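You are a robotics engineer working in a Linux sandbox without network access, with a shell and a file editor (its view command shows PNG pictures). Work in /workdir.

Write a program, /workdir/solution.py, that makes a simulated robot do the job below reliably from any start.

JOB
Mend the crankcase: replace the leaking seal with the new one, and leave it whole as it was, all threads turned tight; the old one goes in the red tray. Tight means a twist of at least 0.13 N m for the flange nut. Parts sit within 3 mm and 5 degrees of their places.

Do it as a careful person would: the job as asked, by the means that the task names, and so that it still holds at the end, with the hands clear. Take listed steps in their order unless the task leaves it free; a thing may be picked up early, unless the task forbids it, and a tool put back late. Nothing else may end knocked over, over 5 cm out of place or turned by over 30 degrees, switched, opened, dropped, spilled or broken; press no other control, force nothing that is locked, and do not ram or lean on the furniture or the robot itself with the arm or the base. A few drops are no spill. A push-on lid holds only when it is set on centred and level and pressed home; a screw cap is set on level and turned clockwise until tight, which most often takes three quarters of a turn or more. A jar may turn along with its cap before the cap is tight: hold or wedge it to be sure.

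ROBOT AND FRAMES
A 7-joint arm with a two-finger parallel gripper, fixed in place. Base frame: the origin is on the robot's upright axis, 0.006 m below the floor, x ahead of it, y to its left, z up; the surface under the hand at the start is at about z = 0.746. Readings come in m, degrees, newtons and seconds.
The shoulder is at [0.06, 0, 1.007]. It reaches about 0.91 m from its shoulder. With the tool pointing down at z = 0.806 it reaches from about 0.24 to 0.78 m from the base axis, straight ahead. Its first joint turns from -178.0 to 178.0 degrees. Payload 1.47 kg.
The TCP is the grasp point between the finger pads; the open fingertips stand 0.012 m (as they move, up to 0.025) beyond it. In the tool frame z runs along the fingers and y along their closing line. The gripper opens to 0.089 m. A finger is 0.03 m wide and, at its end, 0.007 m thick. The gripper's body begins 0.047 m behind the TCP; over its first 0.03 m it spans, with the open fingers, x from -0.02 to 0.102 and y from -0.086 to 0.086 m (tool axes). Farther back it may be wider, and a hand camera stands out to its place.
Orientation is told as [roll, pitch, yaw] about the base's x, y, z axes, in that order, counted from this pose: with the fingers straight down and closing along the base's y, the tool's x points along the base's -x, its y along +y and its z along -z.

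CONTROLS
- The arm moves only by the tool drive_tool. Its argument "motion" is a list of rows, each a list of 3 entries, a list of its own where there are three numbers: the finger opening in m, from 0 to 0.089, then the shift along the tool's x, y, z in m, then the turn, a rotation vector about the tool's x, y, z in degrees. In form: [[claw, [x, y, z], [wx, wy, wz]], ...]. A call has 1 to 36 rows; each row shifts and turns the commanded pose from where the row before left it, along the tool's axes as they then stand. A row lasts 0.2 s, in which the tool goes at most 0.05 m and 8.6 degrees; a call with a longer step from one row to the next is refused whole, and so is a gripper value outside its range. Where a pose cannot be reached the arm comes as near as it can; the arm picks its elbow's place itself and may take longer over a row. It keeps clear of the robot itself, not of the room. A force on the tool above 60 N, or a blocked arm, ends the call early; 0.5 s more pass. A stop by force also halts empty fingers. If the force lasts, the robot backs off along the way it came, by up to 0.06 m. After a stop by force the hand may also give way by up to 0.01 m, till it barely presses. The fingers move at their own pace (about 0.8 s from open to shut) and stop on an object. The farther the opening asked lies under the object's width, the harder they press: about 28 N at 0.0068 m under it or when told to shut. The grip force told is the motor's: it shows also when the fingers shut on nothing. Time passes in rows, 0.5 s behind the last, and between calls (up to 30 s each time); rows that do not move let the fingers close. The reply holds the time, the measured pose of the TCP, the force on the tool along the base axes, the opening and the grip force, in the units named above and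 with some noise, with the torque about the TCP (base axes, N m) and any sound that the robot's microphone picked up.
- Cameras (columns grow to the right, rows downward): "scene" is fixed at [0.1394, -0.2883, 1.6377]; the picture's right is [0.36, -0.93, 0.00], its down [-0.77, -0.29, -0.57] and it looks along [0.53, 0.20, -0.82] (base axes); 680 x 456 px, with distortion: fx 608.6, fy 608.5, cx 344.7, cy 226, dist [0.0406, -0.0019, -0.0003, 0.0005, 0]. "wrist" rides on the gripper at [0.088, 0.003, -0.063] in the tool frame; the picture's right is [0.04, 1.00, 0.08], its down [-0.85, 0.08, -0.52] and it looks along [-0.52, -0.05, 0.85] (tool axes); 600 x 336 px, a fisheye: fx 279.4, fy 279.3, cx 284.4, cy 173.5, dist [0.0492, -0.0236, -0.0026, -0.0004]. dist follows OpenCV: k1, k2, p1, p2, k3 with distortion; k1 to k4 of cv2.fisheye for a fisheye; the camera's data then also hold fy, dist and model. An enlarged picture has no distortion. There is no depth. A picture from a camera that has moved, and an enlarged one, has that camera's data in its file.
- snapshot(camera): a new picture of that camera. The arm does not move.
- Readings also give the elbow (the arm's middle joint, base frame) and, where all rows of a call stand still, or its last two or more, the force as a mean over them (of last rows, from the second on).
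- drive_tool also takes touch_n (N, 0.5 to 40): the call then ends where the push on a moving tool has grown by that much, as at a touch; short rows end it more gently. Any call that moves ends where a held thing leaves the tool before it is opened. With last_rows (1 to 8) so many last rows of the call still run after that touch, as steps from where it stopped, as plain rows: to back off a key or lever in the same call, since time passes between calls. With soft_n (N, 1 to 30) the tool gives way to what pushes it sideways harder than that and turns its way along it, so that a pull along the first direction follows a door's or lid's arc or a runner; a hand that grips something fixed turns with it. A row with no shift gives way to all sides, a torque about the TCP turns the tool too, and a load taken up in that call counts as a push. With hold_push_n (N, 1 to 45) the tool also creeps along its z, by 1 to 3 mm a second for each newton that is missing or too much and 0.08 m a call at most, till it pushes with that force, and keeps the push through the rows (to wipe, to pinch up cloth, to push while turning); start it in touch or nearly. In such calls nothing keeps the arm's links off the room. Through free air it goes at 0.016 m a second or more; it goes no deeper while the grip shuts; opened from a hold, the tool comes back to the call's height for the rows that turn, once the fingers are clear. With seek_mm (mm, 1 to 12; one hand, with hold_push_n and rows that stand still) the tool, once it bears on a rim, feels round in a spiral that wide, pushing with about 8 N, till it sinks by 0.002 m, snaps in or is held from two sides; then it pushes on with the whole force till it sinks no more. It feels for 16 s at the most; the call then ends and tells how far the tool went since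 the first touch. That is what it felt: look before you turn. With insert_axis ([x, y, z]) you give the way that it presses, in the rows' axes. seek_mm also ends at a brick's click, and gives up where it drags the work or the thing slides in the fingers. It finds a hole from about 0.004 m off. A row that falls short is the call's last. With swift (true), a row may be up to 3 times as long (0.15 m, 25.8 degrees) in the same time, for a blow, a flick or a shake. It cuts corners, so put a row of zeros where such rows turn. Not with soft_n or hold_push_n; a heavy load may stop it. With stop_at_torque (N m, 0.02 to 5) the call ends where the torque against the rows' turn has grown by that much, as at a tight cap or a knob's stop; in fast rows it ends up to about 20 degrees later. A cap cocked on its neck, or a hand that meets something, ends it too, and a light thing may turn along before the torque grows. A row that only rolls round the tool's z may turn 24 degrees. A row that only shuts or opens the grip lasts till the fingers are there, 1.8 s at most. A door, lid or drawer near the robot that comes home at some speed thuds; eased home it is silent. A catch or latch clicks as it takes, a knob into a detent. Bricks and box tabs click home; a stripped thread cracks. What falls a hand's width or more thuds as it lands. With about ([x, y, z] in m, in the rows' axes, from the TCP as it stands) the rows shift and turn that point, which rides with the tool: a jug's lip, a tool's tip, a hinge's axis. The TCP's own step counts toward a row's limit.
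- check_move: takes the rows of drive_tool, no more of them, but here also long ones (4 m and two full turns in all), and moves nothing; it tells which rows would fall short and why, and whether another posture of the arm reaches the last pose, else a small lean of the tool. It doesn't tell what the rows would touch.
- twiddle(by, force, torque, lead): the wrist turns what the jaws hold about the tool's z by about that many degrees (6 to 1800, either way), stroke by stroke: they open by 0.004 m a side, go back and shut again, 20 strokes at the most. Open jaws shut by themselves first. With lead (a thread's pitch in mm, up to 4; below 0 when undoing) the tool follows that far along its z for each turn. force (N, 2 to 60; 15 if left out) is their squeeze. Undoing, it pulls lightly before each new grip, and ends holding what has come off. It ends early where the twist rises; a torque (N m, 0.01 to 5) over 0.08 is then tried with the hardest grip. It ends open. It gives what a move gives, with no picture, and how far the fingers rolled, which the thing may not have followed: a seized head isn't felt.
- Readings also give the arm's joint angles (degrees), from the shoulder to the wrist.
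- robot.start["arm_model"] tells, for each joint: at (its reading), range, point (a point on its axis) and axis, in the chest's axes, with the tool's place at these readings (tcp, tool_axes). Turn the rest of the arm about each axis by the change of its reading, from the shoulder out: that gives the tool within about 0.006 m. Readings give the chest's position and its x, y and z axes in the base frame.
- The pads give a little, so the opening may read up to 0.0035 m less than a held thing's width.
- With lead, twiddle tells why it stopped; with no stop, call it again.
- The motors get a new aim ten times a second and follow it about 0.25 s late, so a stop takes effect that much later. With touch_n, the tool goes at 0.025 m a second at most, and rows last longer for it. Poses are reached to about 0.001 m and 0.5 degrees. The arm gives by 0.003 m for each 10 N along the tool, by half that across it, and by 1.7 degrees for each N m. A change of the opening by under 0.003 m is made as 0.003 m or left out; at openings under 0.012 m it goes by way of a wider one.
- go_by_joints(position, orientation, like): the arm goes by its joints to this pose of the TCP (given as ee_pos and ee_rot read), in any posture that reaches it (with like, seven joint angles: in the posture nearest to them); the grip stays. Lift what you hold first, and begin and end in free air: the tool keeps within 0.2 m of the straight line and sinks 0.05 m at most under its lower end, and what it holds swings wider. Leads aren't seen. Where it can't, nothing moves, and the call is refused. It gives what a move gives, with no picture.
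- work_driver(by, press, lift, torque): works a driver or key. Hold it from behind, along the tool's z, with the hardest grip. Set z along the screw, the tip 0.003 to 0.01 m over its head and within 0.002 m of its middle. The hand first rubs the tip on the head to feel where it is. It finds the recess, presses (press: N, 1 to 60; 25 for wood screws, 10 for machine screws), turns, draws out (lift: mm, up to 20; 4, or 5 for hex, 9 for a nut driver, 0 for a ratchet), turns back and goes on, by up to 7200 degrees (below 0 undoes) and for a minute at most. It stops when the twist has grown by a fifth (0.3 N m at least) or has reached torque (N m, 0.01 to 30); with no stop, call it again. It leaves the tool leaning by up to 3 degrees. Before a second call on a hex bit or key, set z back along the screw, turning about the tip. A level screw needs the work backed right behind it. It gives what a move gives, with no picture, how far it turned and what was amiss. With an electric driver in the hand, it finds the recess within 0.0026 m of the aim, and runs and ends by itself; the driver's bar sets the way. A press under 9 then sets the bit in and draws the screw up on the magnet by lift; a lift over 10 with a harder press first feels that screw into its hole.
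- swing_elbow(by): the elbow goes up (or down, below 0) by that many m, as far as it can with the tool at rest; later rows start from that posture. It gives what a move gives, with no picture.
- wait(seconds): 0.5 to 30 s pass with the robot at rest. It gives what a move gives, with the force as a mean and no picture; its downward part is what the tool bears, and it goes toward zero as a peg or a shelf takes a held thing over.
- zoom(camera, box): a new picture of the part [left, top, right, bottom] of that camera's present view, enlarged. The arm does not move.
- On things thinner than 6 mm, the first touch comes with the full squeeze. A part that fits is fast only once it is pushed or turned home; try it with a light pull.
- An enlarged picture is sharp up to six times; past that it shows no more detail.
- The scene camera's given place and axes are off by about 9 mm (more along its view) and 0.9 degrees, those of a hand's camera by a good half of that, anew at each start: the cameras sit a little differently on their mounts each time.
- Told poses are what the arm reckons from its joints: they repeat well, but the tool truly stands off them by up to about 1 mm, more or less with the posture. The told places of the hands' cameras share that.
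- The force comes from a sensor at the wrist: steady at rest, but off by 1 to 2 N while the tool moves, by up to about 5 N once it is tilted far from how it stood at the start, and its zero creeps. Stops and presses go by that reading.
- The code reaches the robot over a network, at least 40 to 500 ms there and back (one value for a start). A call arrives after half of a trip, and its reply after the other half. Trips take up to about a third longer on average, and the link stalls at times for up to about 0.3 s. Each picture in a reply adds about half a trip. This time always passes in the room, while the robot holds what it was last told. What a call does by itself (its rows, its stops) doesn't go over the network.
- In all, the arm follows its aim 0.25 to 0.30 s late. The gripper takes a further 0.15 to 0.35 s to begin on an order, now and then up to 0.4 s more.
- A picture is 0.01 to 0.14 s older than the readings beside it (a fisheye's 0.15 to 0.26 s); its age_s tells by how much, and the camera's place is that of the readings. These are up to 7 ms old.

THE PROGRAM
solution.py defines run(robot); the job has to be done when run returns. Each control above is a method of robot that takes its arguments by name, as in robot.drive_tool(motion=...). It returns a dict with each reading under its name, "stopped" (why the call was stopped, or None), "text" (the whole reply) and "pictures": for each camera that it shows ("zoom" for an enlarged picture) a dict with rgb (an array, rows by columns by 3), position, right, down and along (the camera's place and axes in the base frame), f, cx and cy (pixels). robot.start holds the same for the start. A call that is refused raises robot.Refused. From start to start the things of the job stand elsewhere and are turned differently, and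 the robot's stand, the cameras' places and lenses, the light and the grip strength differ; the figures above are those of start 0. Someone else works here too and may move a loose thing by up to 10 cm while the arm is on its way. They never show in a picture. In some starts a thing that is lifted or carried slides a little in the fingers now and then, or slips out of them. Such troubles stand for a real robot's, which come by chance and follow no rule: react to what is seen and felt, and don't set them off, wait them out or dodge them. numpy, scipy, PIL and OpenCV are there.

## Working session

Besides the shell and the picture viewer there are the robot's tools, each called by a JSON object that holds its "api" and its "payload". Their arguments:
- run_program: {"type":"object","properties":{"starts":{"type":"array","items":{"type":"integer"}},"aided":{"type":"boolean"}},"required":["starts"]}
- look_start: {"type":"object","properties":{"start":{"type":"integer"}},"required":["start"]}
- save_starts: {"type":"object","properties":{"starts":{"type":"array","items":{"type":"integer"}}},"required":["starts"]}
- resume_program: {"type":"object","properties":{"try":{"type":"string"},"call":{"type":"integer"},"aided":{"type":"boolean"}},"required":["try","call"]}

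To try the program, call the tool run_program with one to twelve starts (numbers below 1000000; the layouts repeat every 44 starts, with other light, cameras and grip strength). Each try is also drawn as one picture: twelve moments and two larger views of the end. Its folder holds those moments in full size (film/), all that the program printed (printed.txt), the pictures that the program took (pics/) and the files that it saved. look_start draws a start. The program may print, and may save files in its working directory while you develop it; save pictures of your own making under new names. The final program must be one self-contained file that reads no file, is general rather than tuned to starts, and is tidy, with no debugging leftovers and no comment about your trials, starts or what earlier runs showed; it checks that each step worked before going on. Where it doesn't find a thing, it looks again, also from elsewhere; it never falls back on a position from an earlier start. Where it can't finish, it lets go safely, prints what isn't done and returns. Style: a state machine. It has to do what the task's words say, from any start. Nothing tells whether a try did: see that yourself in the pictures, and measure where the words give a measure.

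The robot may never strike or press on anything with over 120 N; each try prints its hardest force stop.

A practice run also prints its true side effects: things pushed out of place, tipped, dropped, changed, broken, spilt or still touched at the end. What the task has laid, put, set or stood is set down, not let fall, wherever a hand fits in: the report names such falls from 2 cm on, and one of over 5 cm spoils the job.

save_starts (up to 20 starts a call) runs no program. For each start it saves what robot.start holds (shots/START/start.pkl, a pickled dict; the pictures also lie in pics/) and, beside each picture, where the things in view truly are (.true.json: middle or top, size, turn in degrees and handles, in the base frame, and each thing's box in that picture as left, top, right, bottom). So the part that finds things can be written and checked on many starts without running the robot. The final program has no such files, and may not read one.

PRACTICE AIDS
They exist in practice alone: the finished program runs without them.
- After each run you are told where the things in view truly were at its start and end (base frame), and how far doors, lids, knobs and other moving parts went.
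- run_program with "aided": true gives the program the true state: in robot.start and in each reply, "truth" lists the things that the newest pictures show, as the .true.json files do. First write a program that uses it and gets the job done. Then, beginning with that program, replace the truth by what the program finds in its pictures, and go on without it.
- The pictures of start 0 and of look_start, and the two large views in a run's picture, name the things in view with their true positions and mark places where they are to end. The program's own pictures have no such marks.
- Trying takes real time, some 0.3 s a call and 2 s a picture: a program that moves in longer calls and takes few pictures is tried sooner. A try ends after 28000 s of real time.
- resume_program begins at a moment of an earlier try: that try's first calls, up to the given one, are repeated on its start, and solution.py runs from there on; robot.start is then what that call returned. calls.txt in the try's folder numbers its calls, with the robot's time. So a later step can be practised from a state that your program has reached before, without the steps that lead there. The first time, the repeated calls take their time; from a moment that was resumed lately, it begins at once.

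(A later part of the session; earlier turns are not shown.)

```bash
cd /workdir && ls && ls src dev && wc -l src/* solution.py dev/final_v1.py && diff <(cat dev/src_v1/*.py) <(cat src/*.py) | head -500
```

```text
dev
pics
runs
shots
solution.py
src
start0
view
dev:
build.py
cal1.py
data.py
dims.py
ed.py
final_v1.py
inject.py
inject_early.py
inject_nut.py
inject_shots.py
inject_skip.py
j3.py
layout.py
lg.sh
lib0.py
lib1.py
live.py
lying.py
mont.py
off.py
ortho.py
regress.py
rp.py
slips.py
src_v1
story.py
sum.py
survey.py
survey.txt
t_any.py
t_any2.py
t_bare.py
t_brass.py
t_err.py
t_false.py
t_leads.py
t_low.py
t_lying.py
t_nut.py
t_oval.py
t_reach.py
t_reach2.py
t_sp.py
t_spot.py
t_tray.py
thr.py
tq.py
wrap.py

src:
00_head.py
10_geometry.py
20_sizes.py
30_view.py
35_models.py
40_spot.py
50_arm.py
60_bench.py
65_match.py
80_repair.py
    12 src/00_head.py
    87 src/10_geometry.py
    95 src/20_sizes.py
   217 src/30_view.py
   123 src/35_models.py
    93 src/40_spot.py
   193 src/50_arm.py
   189 src/60_bench.py
   111 src/65_match.py
   583 src/80_repair.py
  1750 solution.py
  1645 dev/final_v1.py
  5098 total
4a5
> from itertools import product
425a427,428
> # Tints are weights of the colour channels.
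> BRASS, BLUE, RED, PALE, DARK = np.array([(0, 1, 1), (0, -1, 0), (0, 0.5, -1), (1, -1, 0), (-1, 0, 0)], np.float32)
441a445
>     tint: np.ndarray                 # how it stands out from the table
447c451
<     fallen: bool = False             # whether this is the shape of a part that has fallen over
---
>     tipping: tuple = ()              # if it has fallen over: the lean to grip it at, and the turn onto its next face
464c468
< def seal_kind(name, squeeze):
---
> def seal_kind(name, tint, squeeze):
467c471,475
<                 UP * 9.5 * MM, 38.7 * MM, 3.7 * MM, 13 * MM, squeeze, soft=True)
---
>                 UP * 9.5 * MM, 38.7 * MM, 3.7 * MM, tint, 13 * MM, squeeze, soft=True)
> 
> 
> def placed(curves, pose):
>     return Outline([(pose.outer(points), along @ pose.R.T, facing @ pose.R.T) for points, along, facing in curves])
479,481c487,502
<     outline = Outline([(rest.outer(points), along @ rest.R.T, facing @ rest.R.T) for points, along, facing in curves])
<     return replace(NUT, outline=outline, bulk=np.array([(0, 0, 8.1, top)]) * MM, pinch=rest.outer(UP * 0.8 * MM),
<                    width=16 * MM, bite=4 * MM, period=period, sides=sides, fallen=True)
---
>     return replace(NUT, outline=placed(curves, rest), bulk=np.array([(0, 0, 8.1, top)]) * MM, width=16 * MM,
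>                    pinch=rest.outer(UP * 0.8 * MM), bite=4 * MM, period=period, sides=sides, tipping=(-12, 66))
> 
> 
> def fallen_rings(kind, waist, underside, flip=(-24, 90)):
>     """A round part on its rim, and upside down. It is widest above `waist`; `underside` lists (radius, z)."""
>     radius, height = kind.bulk[0, 2:] / MM
>     curves = [(kind.outline.points, kind.outline.tangents, kind.outline.facing)]
>     curves += [ring(*edge, "bottom") for edge in underside] + [ring(radius, z, "side") for z in (waist, height - 0.5)]
>     flanks = [line((0, y, waist), (0, y, height), 10, (-1, 0, 0)) for y in (-radius, radius)]
>     on_rim = Pose(np.array([-(waist + height) / 2, 0, radius]) * MM, turn([0, 90, 0]))
>     discs = np.array([(0, side * (radius - height / 2), height / 2, 2 * radius) for side in (-1, 0, 1)]) * MM
>     return [replace(kind, outline=placed(curves + flanks, on_rim), bulk=discs, pinch=UP * radius * MM,
>                     period=360, sides=(0, 180), tipping=(-12, 66)),
>             replace(kind, outline=placed(curves, Pose(UP * height * MM, turn([0, 180, 0]))),
>                     pinch=kind.pinch - UP * waist * MM, tipping=flip)]
489c510
<            np.array([(0, 0, 8.1, 10.6)]) * MM, 91.2 * MM, STUD, UP * 6.3 * MM, 12.7 * MM, 3 * MM,
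---
>            np.array([(0, 0, 8.1, 10.6)]) * MM, 91.2 * MM, STUD, UP * 6.3 * MM, 12.7 * MM, 3 * MM, BRASS,
493c514
<               np.array([(0, 0, 9.5, 7.5)]) * MM, 83.7 * MM, STUD, UP * 3.8 * MM, 19 * MM, 2.2 * MM)
---
>               np.array([(0, 0, 9.5, 7.5)]) * MM, 83.7 * MM, STUD, UP * 3.8 * MM, 19 * MM, 2.2 * MM, PALE)
498c519
<             73 * MM, SHAFT, np.array([-13, 0, 94]) * MM, 64 * MM, 5.5 * MM,
---
>             73 * MM, SHAFT, np.array([-13, 0, 94]) * MM, 64 * MM, 5.5 * MM, PALE,
501,507c522,533
<               np.array([(0, 0, 27.2, 24)]) * MM, 67.3 * MM, SHAFT, UP * 15 * MM, 54.5 * MM, 6 * MM, 16 * MM)
< OLD_SEAL = seal_kind("leaking seal", FIRM_SQUEEZE)
< NEW_SEAL = seal_kind("new seal", LIGHT_SQUEEZE)
< FALLEN_NUTS = [fallen_nut(Pose(np.array([-5, 0, 8]) * MM, turn([0, tilt, 0]) @ turn(UP * roll)), 16, 360, (0, 180))
<                for tilt, roll in ((102, 0), (97, 15), (93, 30), (97, 45))]
< FALLEN_NUTS += [fallen_nut(Pose(UP * 10.6 * MM, turn([0, 180, 0])), 10.6, 60, NUT.sides)]
< 
---
>               np.array([(0, 0, 27.2, 24)]) * MM, 67.3 * MM, SHAFT, UP * 15 * MM, 54.5 * MM, 6 * MM, PALE, 16 * MM)
> OLD_SEAL = seal_kind("leaking seal", DARK, FIRM_SQUEEZE)
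> NEW_SEAL = seal_kind("new seal", BLUE, LIGHT_SQUEEZE)
> SEAL_UNDERSIDE = [(19.25, 4), (16, 0), (10.7, 0)]
> FALLEN = {NUT: [fallen_nut(Pose(np.array([-5, 0, 8]) * MM, turn([0, tilt, 0]) @ turn(UP * roll)), 16, 360, (0, 180))
>                 for tilt, roll in ((102, 0), (97, 15), (93, 30), (97, 45))]
>           + [fallen_nut(Pose(UP * 10.6 * MM, turn([0, 180, 0])), 10.6, 60, NUT.sides)],
>           SPACER: fallen_rings(SPACER, 0.4, [(9.55, 0.2), (4.95, 0), (4.25, 0.7)])[:1],
>           PUMP: [],
>           SHIELD: fallen_rings(SHIELD, 0, [(27.25, 0), (24.4, 0), (11.15, 21.5)]),
>           OLD_SEAL: fallen_rings(OLD_SEAL, 4, SEAL_UNDERSIDE, flip=()),
>           NEW_SEAL: fallen_rings(NEW_SEAL, 4, SEAL_UNDERSIDE)}
514d539
< BRASS, BLUE, RED = np.array([(0, 1, 1), (0, -1, 0), (0, 0.5, -1)], np.float32)    # weights of the colour channels
802c827,828
<         self.proper, self.scale, self.name = kind, scale, kind.name
---
>         self.proper, self.shapes, self.scale, self.name = kind, [kind] + FALLEN[kind], scale, kind.name
>         self.tallest = max(shape.bulk[:, 3].max() for shape in self.shapes) * scale
832c858,859
<         return LIGHT_SQUEEZE if self.kind.soft and not self.on_post() else self.kind.squeeze
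---
>         loose = np.linalg.norm(self.pose.p - self.seat.p) > 8 * MM
>         return LIGHT_SQUEEZE if self.kind.soft and loose else self.kind.squeeze
857c884,886
<         aside = -5 * MM if self.kind.fallen and lean < 0 else np.clip(-20 * MM * slope, -8 * MM, 8 * MM)
---
>         aside = np.clip(-20 * MM * slope, -8 * MM, 8 * MM)
>         if self.kind.tipping and lean < 0 and self.radius < 15 * MM:
>             aside = -5 * MM
889,894c918,920
<     def heights(self, points, margin, without=None):
<         """How high the known things stand within `margin` of each point."""
<         tops = PLATE_TOP * self.scale * (box_distance(self.case.inner(points), *PLATE * self.scale) < margin)
<         if self.tray:
<             outside = box_distance(self.tray.inner(points), -self.tray_size / 2, self.tray_size / 2)
<             tops = np.maximum(tops, TRAY_RIM * (abs(outside + 2 * MM) < margin + 2 * MM))
---
>     def bulk_heights(self, points, margin, without):
>         """How high the leaflet, the casting and the parts stand within `margin` of each point; 0 if none does."""
>         tops = np.zeros(points.shape[:-1])
899,900c925
<             tops = np.maximum(tops, slope * near)
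<         tops = tops + self.table
---
>             tops = (self.table + slope) * near
909a935,942
>     def heights(self, points, margin, without=None):
>         """How high all known things stand within `margin` of each point."""
>         tops = PLATE_TOP * self.scale * (box_distance(self.case.inner(points), *PLATE * self.scale) < margin)
>         if self.tray:
>             outside = box_distance(self.tray.inner(points), -self.tray_size / 2, self.tray_size / 2)
>             tops = np.maximum(tops, TRAY_RIM * (abs(outside + 2 * MM) < margin + 2 * MM))
>         return np.maximum(self.table + tops, self.bulk_heights(points, margin, without))
> 
911c944,946
<         return self.heights(points, margin, without) < self.ground(points)[..., 2] + MM
---
>         """Which points are within the arm's range and not taken up by anything else."""
>         out = np.linalg.norm((points - SHOULDER)[..., :2], axis=-1)
>         return (out > 0.22) & (out < 0.86) & (self.bulk_heights(points, margin, without) == 0)
938,939c973,974
<         """The tool pose that takes the part; a seal that is tilted on the shaft is pinched so as to level it."""
<         if part.on_post():
---
>         """The tool pose that takes the part; a seal that is a little tilted on the shaft is pinched level."""
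>         if part.on_post() and part.pose.tilt < 14:
946,948c981,986
<         wanted = -12 if part.kind.fallen else 0
<         choices = [(4 * (lean != wanted) + abs(lean) / 30 + bool(side), part.grasp(part.pose.yaw + side, lean, floor))
<                    for side in part.kind.sides for lean in range(-12, 37, 12)]
---
>         wanted, choices = part.kind.tipping[0] if part.kind.tipping else 0, []
>         for side, lean in product(part.kind.sides, range(min(wanted, -12), 37, 12)):
>             tool = part.grasp(part.pose.yaw + side, lean, floor)
>             slant, skew = np.degrees(np.arcsin(part.pose.R[:, 2] @ tool.R[:, :2]))
>             cost = 4 * (abs(slant - wanted) > 6) + abs(slant) / 30 + abs(skew) / 2 + 2 * max(0, -25 - slant)
>             choices.append((cost + bool(side), tool))
992c1030
<     step = max(0.5 * MM, reach / (15 if part.kind.fallen else 25))
---
>     step = max(0.5 * MM, reach / (15 if part.kind.tipping else 25))
1002,1003c1040,1054
< def match_lying(view, part, reach):
<     """The pose of a loose part near its last one, or None; it takes the shape in which it is seen to lie."""
---
> def rated_leaning(view, part, guess, reach):
>     """Scores and poses of a round part that leans or lies on something, a little higher than the guess."""
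>     if part.kind.period:
>         return []
>     outline, rated = part.outline_in(view, guess), []
>     for rise in (0, 10 * MM):
>         guesses = [Pose(guess.p + UP * (rise + part.radius * np.sin(np.radians(np.linalg.norm(tilt)))),
>                         turn(tilt) @ guess.R) for tilt in grid(40, 12)]
>         rated += [refine(view, outline, pose, [3, 3, 3, 6, 6, 0])
>                   for pose in search(view, outline, guesses, grid(reach, MM), MM)]
>     return [(score - 0.1, pose) for score, pose in rated]
> 
> 
> def match_lying(view, part, guess, reach, least=GOOD_FIT):
>     """The pose of a loose part near a guess on the ground, or None; it takes the shape in which it is seen."""
1005,1007c1056,1058
<     for kind in [part.proper] + FALLEN_NUTS * (part.proper is NUT):
<         part.lie_as(kind)
<         rated += [(score, (kind, pose)) for score, pose in rated_matches(view, part, part.pose, reach)]
---
>     for rate, shape in product((rated_matches, rated_leaning), part.shapes):
>         part.lie_as(shape)
>         rated += [(score, (shape, pose)) for score, pose in rate(view, part, guess, reach)]
1010,1011c1061,1062
<     kind, pose = best(rated, GOOD_FIT) or (part.proper, None)
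<     part.lie_as(kind)
---
>     shape, pose = best(rated, least) or (part.proper, None)
>     part.lie_as(shape)
1026a1078,1079
>     if part.kind.soft and not best(rated, SURE_FIT):
>         rated += rated_leaning(view, part, part.seat.at(part.post_top - 0.02), 6 * MM)
1073c1126
< TIGHT, TIGHTEN_TO = 0.15, 0.19
---
> TIGHT, WELL_TIGHT, TIGHTEN_TO = 0.15, 0.17, 0.19
1075d1127
< TIP_OVER = 66                            # by so many degrees a fallen nut is turned to bring it on its next face
1248,1250c1300,1304
<         """The tool pose raised till the hand is clear of the part, its post and what stands round it."""
<         top = part.pose.outer(part.surface())[:, 2].max()
<         top = max(top, part.post_top) + 0.012 if part.on_post() else top + 0.025
---
>         """The tool pose raised till the hand is clear of the part on any face, its post and what stands round it."""
>         zs = part.pose.outer(part.surface())[:, 2]
>         top = max(zs.max() + 0.025, zs.min() + part.tallest + 0.008)
>         if part.on_post():
>             top = max(zs.max(), part.post_top) + 0.012
1261c1315,1317
<         return match(view, part, part.pose, reach) if part.on_post() else match_lying(view, part, reach)
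---
>         if part.on_post():
>             return match(view, part, part.pose, reach)
>         return match_lying(view, part, upright(self.bench.ground(part.pose.p), part.pose.yaw), reach)
1270,1271c1326,1327
<         """Look from above at the bench round a point; returns the likeliest poses of the part there."""
<         bench, step = self.bench, 3 * MM if part.kind is PUMP else 1.5 * MM
---
>         """Look from above at the bench round a point; yields likely poses of the part, each in its shape."""
>         bench, step = self.bench, 3 * MM if part.proper is PUMP else 1.5 * MM
1273,1274c1329
<         out = np.linalg.norm((places - SHOULDER)[:, :2], axis=1)
<         places = places[bench.vacant(places, 0, part) & (out > 0.22) & (out < 0.86)]
---
>         places = places[bench.vacant(places, 0, part)]
1280c1335
<             return []
---
>             return
1283,1288c1338,1343
<         leads = match_anywhere(view, part, places, step)
<         if part.proper is NUT:
<             leads += [(FAIR_FIT + strength, upright(bench.ground(point)))
<                       for strength, point in spot_patches(view, bench.table + 0.012, BRASS, 4 * MM, 0.12)
<                       if bench.vacant(point, 5 * MM, part)]
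<         return [pose for _, pose in sorted(leads, key=lambda lead: -lead[0])[:4]]
---
>         patches = spot_patches(view, bench.table + part.height, part.kind.tint, part.radius / 2, 0.2)
>         for score, pose in sorted(match_anywhere(view, part, places, step), key=lambda lead: -lead[0])[:3]:
>             yield from turned(pose, (0, 120, -120) if score > 0.65 and not part.proper.period else (0,))
>         for _, point in patches if part.proper is not PUMP else []:
>             if bench.vacant(point, 5 * MM, part) and flat_distance(point, middle) < 0.13:
>                 yield from filter(None, [match_lying(view, part, upright(bench.ground(point)), 0.012, FAIR_FIT)])
1335c1390
<         moved = flat_distance(seen.p, part.pose.p)
---
>         moved = flat_distance(seen.p, part.pose.p) + 0.02 * np.linalg.norm(seen.R[:, 2] - part.pose.R[:, 2])
1347c1402
<         if self.goal is State.PARK and not part.on_post() and not part.kind.fallen:
---
>         if self.goal is State.PARK and not part.on_post() and not part.kind.tipping:
1357a1413
>         part.lie_as(part.proper)
1362d1417
<         part.lie_as(part.proper)
1364,1366c1419,1423
<             for pose in self.look_down(part, lost + offset):
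<                 part.pose = pose
<                 if self.look_at(part):
---
>             for lead in self.look_down(part, lost + offset):
>                 part.pose = lead
>                 seen = self.look_at(part)
>                 if seen:
>                     part.pose = seen
1389c1446,1447
<         guess = upright(part.pose.p, side - part.kind.sides[0])
---
>         swing = np.degrees(np.arcsin(part.pose.R[:, 2] @ heading(side)))
>         guess = upright(part.pose.p, side) @ Pose(STILL, turn([0, swing, 0]) @ turn(-UP * part.kind.sides[0]))
1437,1438c1495,1496
<         awry = part.kind.fallen or abs(part.slant) > 2
<         return State.PARK if awry and self.goal is State.FIT else self.goal
---
>         awry = self.goal is State.FIT and (abs(part.slant) > 2 or part.pose.tilt > 3)
>         return State.PARK if awry or part.kind.tipping else self.goal
1469c1527
<         """Set the part down on a free spot; tip a fallen nut over, or else lay it so that it can be tipped."""
---
>         """Set the part down on a free spot; tip a fallen one over, or else lay it so that it can be tipped."""
1471c1529
<         if not part.kind.fallen:
---
>         if not part.kind.tipping:
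1473,1474c1531,1532
<         elif part.slant < -6 and part.hold.R[0, 0] > 0:
<             self.set_down(spot, leans=[TIP_OVER])
---
>         elif part.slant < part.kind.tipping[0] + 6 and part.hold.R[0, 0] > 0:
>             self.set_down(spot, leans=part.kind.tipping[1:])
1599c1657
<         if max(twists) < TIGHT:
---
>         if max(twists) < (WELL_TIGHT if len(self.troubles) < 3 else TIGHT):
```

```bash
cd /workdir && cat src/00_head.py src/10_geometry.py src/20_sizes.py src/30_view.py
```

```text
"""Replace the crankcase's leaking seal and build the crankcase up again."""
from dataclasses import dataclass, replace
from enum import Enum, auto
from functools import lru_cache
from itertools import product

import cv2
import numpy as np
from scipy import ndimage
from scipy.optimize import least_squares
from scipy.spatial.transform import Rotation

# ---------------------------------------------------------------- geometry

MM = 0.001
UP = np.array([0.0, 0.0, 1.0])
FINGERS_DOWN = np.diag([-1.0, 1.0, -1.0])


def wrap(angle, period=360.0):
    return (angle + period / 2) % period - period / 2


def heading(angle):
    return np.array([np.cos(np.radians(angle)), np.sin(np.radians(angle)), 0.0])


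def bearing(vector):
    return float(np.degrees(np.arctan2(vector[1], vector[0])))


def flat_distance(a, b):
    return float(np.hypot(a[0] - b[0], a[1] - b[1]))


def box_distance(points, low, high):
    return np.maximum(low - points[..., :2], points[..., :2] - high).max(-1)


def at_height(point, z):
    return np.array([point[0], point[1], z])


def turn(vector):
    """Rotation matrix of a rotation vector in degrees."""
    return Rotation.from_rotvec(vector, degrees=True).as_matrix()


def turn_vector(matrix):
    return Rotation.from_matrix(matrix).as_rotvec(degrees=True)


def hand_axes(side, lean=0.0):
    """Tool axes with the camera toward the bearing `side` and the fingers leaning that way."""
    return turn(heading(side - 90) * lean) @ turn(UP * (side + 180)) @ FINGERS_DOWN


class Pose:
    """A place `p` and axes `R`."""

    def __init__(self, p, R=None):
        self.p = np.array(p, float)
        self.R = np.eye(3) if R is None else R

    def __matmul__(self, other):
        return Pose(self.p + self.R @ other.p, self.R @ other.R)

    def inverse(self):
        return Pose(-self.R.T @ self.p, self.R.T)

    def outer(self, points):
        return np.asarray(points) @ self.R.T + self.p

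    def inner(self, points):
        return (np.asarray(points) - self.p) @ self.R

    def shifted(self, shift):
        return Pose(self.p + shift, self.R)

    def at(self, z):
        return Pose(at_height(self.p, z), self.R)

    def nudged(self, step, axes=np.eye(3)):
        """Shifted by step[:3] (mm) and turned on the spot by step[3:] (degrees), in `axes`."""
        return Pose(self.p + axes @ step[:3] * MM, turn(axes @ step[3:]) @ self.R)

    @property
    def yaw(self):
        return bearing(self.R[:, 0])

    @property
    def tilt(self):
        return float(np.degrees(np.arccos(np.clip(self.R[2, 2], -1, 1))))


def upright(point, yaw=0.0):
    return Pose(point, turn(UP * yaw))


# ---------------------------------------------------------------- the hand's shape and reach

WIDEST = 0.089
SHOULDER = np.array([0.06, 0.0, 1.007])
ARM_LENGTH, HAND_LENGTH, WRIST_OFFSET, WRIST_RANGE = 0.644, 0.2467, 0.076, 160


def outward(point):
    """The bearing of a point from the shoulder."""
    return bearing(point - SHOULDER)


def toward(point, nearest, farthest, z):
    """The point at height z, moved along the line from the shoulder till it is within these distances."""
    return at_height(SHOULDER + heading(outward(point)) * np.clip(flat_distance(point, SHOULDER), nearest, farthest), z)


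def tip_reach(width):
    """How far the fingertips stand beyond the TCP at this opening."""
    return float(np.interp(width / MM, [0, 12, 20, 35, 50, 70, 89],
                           [23.4, 24.2, 24.4, 23.7, 21.9, 17.7, 11.5])) * MM


def finger_boxes(width):
    """Boxes in the tool frame round both fingers and their links."""
    tip, half = tip_reach(width), width / 2
    for side in (-1, 1):
        for depth, thickness, front, back in ((16, 8, -0.5, 42), (11, 16, 7, 42), (17, 50, 36, 90)):
            near, far = sorted([side * (half + 0.3 * MM), side * (half + thickness * MM)])
            yield (np.array([-depth * MM, near, tip - back * MM]),
                   np.array([depth * MM, far, tip - front * MM]))


def hand_points(width):
    """Points in the tool frame on the fingers, links, palm and camera, and on its line of sight."""
    tip, half = tip_reach(width) / MM, width / MM / 2
    knuckle = 60 + 0.6 * half
    sections = [(15, half, tip), (15, half + 7, tip), (10, half + 13, tip - 10), (12, half + 17, tip - 36),
                (16, (half + 17 + knuckle) / 2, -30), (16, knuckle, -48), (22, 30, -47), (22, 10, -47),
                (35, 50, -100), (75, 25, -130), (45, 45, -220)]
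    points = [(x, side * y, z) for depth, y, z in sections for side in (-1, 1) for x in np.linspace(-depth, depth, 5)]
    points += [(x, y, z) for x, z in ((70, -55), (88, -47), (104, -47), (112, -80)) for y in (-20, 0, 24)]
    points += [(88 * part, 0, tip - (63 + tip) * part) for part in (0.3, 0.5, 0.7)]
    return np.array(points) * MM


def wrist_angles(tool):
    """The tool's lean as a rotation vector, and the camera's bearing within half a turn of outward."""
    axis = np.cross(-UP, tool.R[:, 2])
    lean = axis / (np.linalg.norm(axis) + 1e-12) * np.degrees(np.arctan2(np.linalg.norm(axis), -tool.R[2, 2]))
    return lean, outward(tool.p) + wrap(bearing(turn(-lean) @ tool.R[:, 0]) - outward(tool.p))


def round_shoulder(tool):
    """The tool's bearing and distance from the shoulder, its height, the camera's bearing, and the lean."""
    lean, side = wrist_angles(tool)
    return np.array([outward(tool.p), flat_distance(tool.p, SHOULDER), tool.p[2], side, *lean])


def blend(start, goal, fraction):
    """A tool pose on the way round the shoulder; the wrist turns the way that keeps it off its stop."""
    angle, distance, z, side, *lean = (1 - fraction) * round_shoulder(start) + fraction * round_shoulder(goal)
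    return Pose(at_height(SHOULDER + heading(angle) * distance, z), turn(lean) @ hand_axes(side))


def way(start, goal, step, eased=True):
    """Tool poses from start to goal, one for each row of a move."""
    first, last = round_shoulder(start), round_shoulder(goal)
    swing, stretch, rise, roll, *lean = last - first
    length = np.linalg.norm([np.radians(swing) * max(first[1], last[1]), stretch, rise])
    count = max(length / step, (np.linalg.norm(lean) + abs(roll)) / 8) * (1.5 if eased else 1)
    fractions = np.linspace(0, 1, int(count) + 2)[1:]
    return [blend(start, goal, f * f * (3 - 2 * f) if eased else f) for f in fractions]


def overreach(tool):
    """By how much the wrist would stand farther from the shoulder than the arm is long."""
    span = tool.p - HAND_LENGTH * tool.R[:, 2] - SHOULDER
    along = span @ tool.R[:, 2]
    return np.hypot(np.sqrt(span @ span - along ** 2) - WRIST_OFFSET, along) - ARM_LENGTH


def in_reach(tool):
    return -0.47 < overreach(tool) < -0.009 and abs(wrist_angles(tool)[1] - outward(tool.p)) < WRIST_RANGE


def reachable(tool):
    """The tool pose, leaned outward about the fingertips as far as it takes for the arm to get there."""
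    tips = tool.outer([0, 0, 0.025])
    for _ in range(4):
        tilt = turn(heading(outward(tips) - 90) * np.degrees(max(0, overreach(tool)) / (HAND_LENGTH + 0.025)))
        tool = Pose(tips + tilt @ (tool.p - tips), tilt @ tool.R)
    return tool


# ---------------------------------------------------------------- pictures

def sample(image, pixels):
    """Bilinear values of `image` at an array of pixels, zero outside."""
    flat = np.clip(pixels.reshape(-1, 2), -9, 9999).astype(np.float32)
    padded = np.resize(flat, (1 + len(flat) // 512, 512, 2))
    values = cv2.remap(image, padded, None, cv2.INTER_LINEAR)
    return values.reshape(-1, *image.shape[2:])[:len(flat)].reshape(pixels.shape[:-1] + image.shape[2:])


def told_pose(picture):
    axes = np.column_stack([picture["right"], picture["down"], picture["along"]])
    return Pose(picture["position"], Rotation.from_matrix(axes).as_matrix())


class View:
    """A picture, the pose of its camera and, for the hand's camera, the hand that is in the way."""

    def __init__(self, picture, pose=None, tool=None, width=None):
        self.picture = picture
        self.rgb = picture["rgb"]
        self.pose = pose or told_pose(picture)
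        self.tool, self.width = tool, width

    def project(self, points):
        lens = self.picture
        x, y, z = np.moveaxis(self.pose.inner(points), -1, 0)
        if lens.get("model") == "fisheye":
            radius = np.hypot(x, y) + 1e-9
            angle = np.minimum(np.arctan2(radius, z), 1.5)
            gain = angle * np.polyval([*lens["dist"][::-1], 1], angle ** 2) / radius
        else:
            gain = 1 / np.maximum(z, 1e-3)
            if lens.get("dist") is not None:
                square = np.minimum((x * x + y * y) * gain ** 2, 1.0)
                gain = gain * (1 + lens["dist"][0] * square + lens["dist"][1] * square ** 2)
        return np.stack([lens["cx"] + lens["f"] * gain * x,
                         lens["cy"] + lens.get("fy", lens["f"]) * gain * y], -1)

    def pixels_per_mm(self, point):
        beside = np.asarray(point) + self.pose.R[:, 0] * MM
        return float(np.linalg.norm(self.project(beside) - self.project(point)))

    def shows(self, points, margin=3):
        """Which points lie in the picture and are not behind a finger."""
        pixels = self.project(points)
        height, width = self.rgb.shape[:2]
        rays = self.pose.inner(points)
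        shown = ((pixels > margin) & (pixels < [width - 1 - margin, height - 1 - margin])).all(-1)
        shown &= rays[..., 2] > 0.52 * np.linalg.norm(rays, axis=-1)
        if self.tool is not None:
            eye = self.tool.inner(self.pose.p)
            rays = self.tool.inner(points) - eye + 1e-9
            for low, high in finger_boxes(self.width):
                a, b = (low - eye) / rays, (high - eye) / rays
                enter, leave = np.minimum(a, b).max(-1), np.maximum(a, b).min(-1)
                shown &= (enter > leave) | (enter > 1)
        return shown

    def channels(self, blur):
        """Log brightness, yellow against blue, and green against purple."""
        smooth = cv2.GaussianBlur(self.rgb.astype(np.float32), (0, 0), blur)
        r, g, b = np.moveaxis(np.log(smooth + 12), -1, 0)
        return np.stack([(r + g + b) / 3, r - b, g - (r + b) / 2], -1)

    @lru_cache(2)
    def gradients(self, blur):
        image = self.channels(blur)
        return tuple(cv2.Sobel(image, -1, *order, scale=1 / 8) for order in ((1, 0), (0, 1)))

    @lru_cache(2)
    def grain(self, blur):
        """The direction of edges as (cos, sin) of the doubled angle, of length 1 at a clear edge."""
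        fine = max(1.0, 0.6 * blur)
        gx, gy = self.gradients(fine)
        xx, yy, xy = (cv2.GaussianBlur(v.sum(-1), (0, 0), blur) for v in (gx * gx, gy * gy, gx * gy))
        return np.stack([xx - yy, 2 * xy], -1) / (xx + yy + FAINT_EDGE ** 2 / (fine ** 2 + blur ** 2))[..., None]


# ---------------------------------------------------------------- outlines and their fitting

FAINT_EDGE = 0.03


class Outline:
    """Points on a part's edges, their tangents, and the way each must face the camera to be seen."""

    def __init__(self, curves, posts=()):
        self.points, self.tangents, self.facing = (np.concatenate(part) for part in zip(*curves))
        self.posts = np.array(posts, float).reshape(-1, 5)

    def scaled(self, scale):
        return Outline([(self.points * scale, self.tangents, self.facing)], self.posts * scale)

    def exposed(self, eye):
        """Which points the part itself leaves free toward `eye`; posts are (x, y, radius, low, high)."""
        rays = eye - self.points
        free = (rays * self.facing).sum(-1) > 0.1 * np.linalg.norm(rays, axis=-1)
        for x, y, radius, low, high in self.posts:
            span = np.sort(np.clip((np.array([[low], [high]]) - self.points[:, 2]) / rays[:, 2], 0, 1), 0)
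            offset = self.points[:, :2] - [x, y]
            nearest = np.clip(-(offset * rays[:, :2]).sum(-1) / (rays[:, :2] ** 2).sum(-1), *span)
            miss = np.linalg.norm(offset + nearest[:, None] * rays[:, :2], axis=-1)
            free &= (miss > radius) | (span[1] < 1e-3)
        return free


def ring(radius, z, rim="top", centre=(0, 0), arc=(0, 360), count=48):
    """A level circle, sizes in mm. A "top" rim shows from above, a "side" rim on its near half."""
    angles = np.radians(np.linspace(*arc, count, endpoint=False))
    spokes = np.column_stack([np.cos(angles), np.sin(angles), 0 * angles])
    facing = {"top": 0 * spokes + UP, "bottom": 0 * spokes - UP, "side": spokes}[rim]
    return (spokes * radius + [*centre, z]) * MM, np.cross(UP, spokes), facing


def line(a, b, count=10, facing=UP):
    a, b = np.array(a, float), np.array(b, float)
    steps = np.linspace(0.12, 0.88, count)[:, None]
    return ((a + steps * (b - a)) * MM, np.tile((b - a) / np.linalg.norm(b - a), (count, 1)),
            np.tile(facing, (count, 1)))


def polygon(corners, count=10):
    return [line(a, b, count) for a, b in zip(corners, [*corners[1:], corners[0]])]


def image_normals(view, points, tangents):
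    pixels = view.project(points)
    along = view.project(points + 1e-4 * tangents) - pixels
    along /= np.linalg.norm(along, axis=-1, keepdims=True) + 1e-12
    return pixels, np.stack([-along[..., 1], along[..., 0]], -1)


def agreement(view, outline, pose, blur, shifts=np.zeros((1, 3))):
    """How well the picture's edges run along the outline (-1 to 1), for each shift of the pose."""
    exposed = outline.exposed(pose.inner(view.pose.p))
    points = pose.outer(outline.points[exposed]) + shifts[:, None]
    pixels, normals = image_normals(view, points, outline.tangents[exposed] @ pose.R.T)
    nx, ny = normals[..., 0], normals[..., 1]
    grain = sample(view.grain(blur), pixels)
    shown = view.shows(points)
    total = ((grain[..., 0] * (nx * nx - ny * ny) + grain[..., 1] * 2 * nx * ny) * shown).sum(-1)
    return total / np.maximum(shown.sum(-1), 0.6 * exposed.sum() + 1)


def grid(reach, step, axes=((1, 0, 0), (0, 1, 0))):
    count = int(np.ceil(reach / step))
    steps = np.mgrid[-count:count + 1, -count:count + 1].reshape(2, -1).T * step
    return steps[np.hypot(*steps.T) <= reach + step / 2] @ np.array(axes, float)


def search(view, outline, poses, shifts, step, count=3):
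    """The best few of `poses` with `shifts` (a grid of that step), no two of them side by side."""
    blur = round(max(1.0, 0.6 * step / MM * view.pixels_per_mm(poses[0].p)), 1)
    sparse = Outline([(outline.points[::2], outline.tangents[::2], outline.facing[::2])], outline.posts)
    batches = np.array_split(shifts, 1 + len(shifts) // 500)
    scores = np.array([np.concatenate([agreement(view, sparse, pose, blur, batch) for batch in batches])
                       for pose in poses])
    places = np.array([pose.p + shifts for pose in poses])
    found = []
    for _ in range(count):
        which, where = np.unravel_index(scores.argmax(), scores.shape)
        found.append(poses[which].shifted(shifts[where]))
        scores[np.linalg.norm(places - found[-1].p, axis=-1) < 2.5 * step] = -1
    return found


class Edges:
    """The picture's edges next to an outline at a pose, looked for within `reach` pixels."""

    def __init__(self, view, outline, pose, reach):
        points = pose.outer(outline.points)
        chosen = np.flatnonzero(outline.exposed(pose.inner(view.pose.p)) & view.shows(points, reach + 2))
        self.points, self.pixels, self.normals = np.zeros((0, 3)), np.zeros((0, 2)), np.zeros((0, 2))
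        if not len(chosen):
            return
        pixels, normals = image_normals(view, points[chosen], outline.tangents[chosen] @ pose.R.T)
        offsets = np.arange(-reach - 0.25, reach + 0.3, 0.25)
        probes = pixels[:, None] + offsets[:, None] * normals[:, None]
        gx, gy = (sample(image, probes) for image in view.gradients(1.5))
        strength = np.linalg.norm(gx * normals[:, :1, None] + gy * normals[:, 1:, None], axis=-1)
        strength = ndimage.gaussian_filter1d(strength, 2.0, axis=1, mode="nearest")
        inner = strength[:, 1:-1]
        peaks = inner * (inner >= strength[:, :-2]) * (inner > strength[:, 2:])
        chosen_peak = (np.sqrt(peaks) * np.exp(-0.5 * (offsets[1:-1] / reach) ** 2)).argmax(1)
        weight = np.minimum(1, peaks[np.arange(len(peaks)), chosen_peak] / FAINT_EDGE)
        self.points = outline.points[chosen]
        self.pixels = pixels + offsets[1:-1][chosen_peak, None] * normals
        self.normals = normals * weight[:, None]

    def misses(self, view, pose):
        return ((view.project(pose.outer(self.points)) - self.pixels) * self.normals).sum(-1)


def refine(view, outline, pose, slack, axes=np.eye(3), reaches=(8, 5, 3)):
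    """Fit the pose to the edges; returns how well it then agrees with them, and the pose.

    `slack` tells how far each of the pose's six values may be off (mm, degrees).
    """
    slack = np.array(slack, float)
    start, values = pose, np.zeros(6)
    for reach in reaches:
        edges = Edges(view, outline, pose, reach)

        def misses(values):
            return np.concatenate([edges.misses(view, start.nudged(values * slack, axes)), values])

        values = least_squares(misses, values, loss="soft_l1", f_scale=reach / 5, max_nfev=15).x
        pose = start.nudged(values * slack, axes)
    return agreement(view, outline, pose, 1.5)[0], pose


def best(rated, least=-np.inf):
    """The thing with the highest score among (score, thing) pairs, or None if none scores over `least`."""
    return max([(least, None), *rated], key=lambda pair: pair[0])[1]
```

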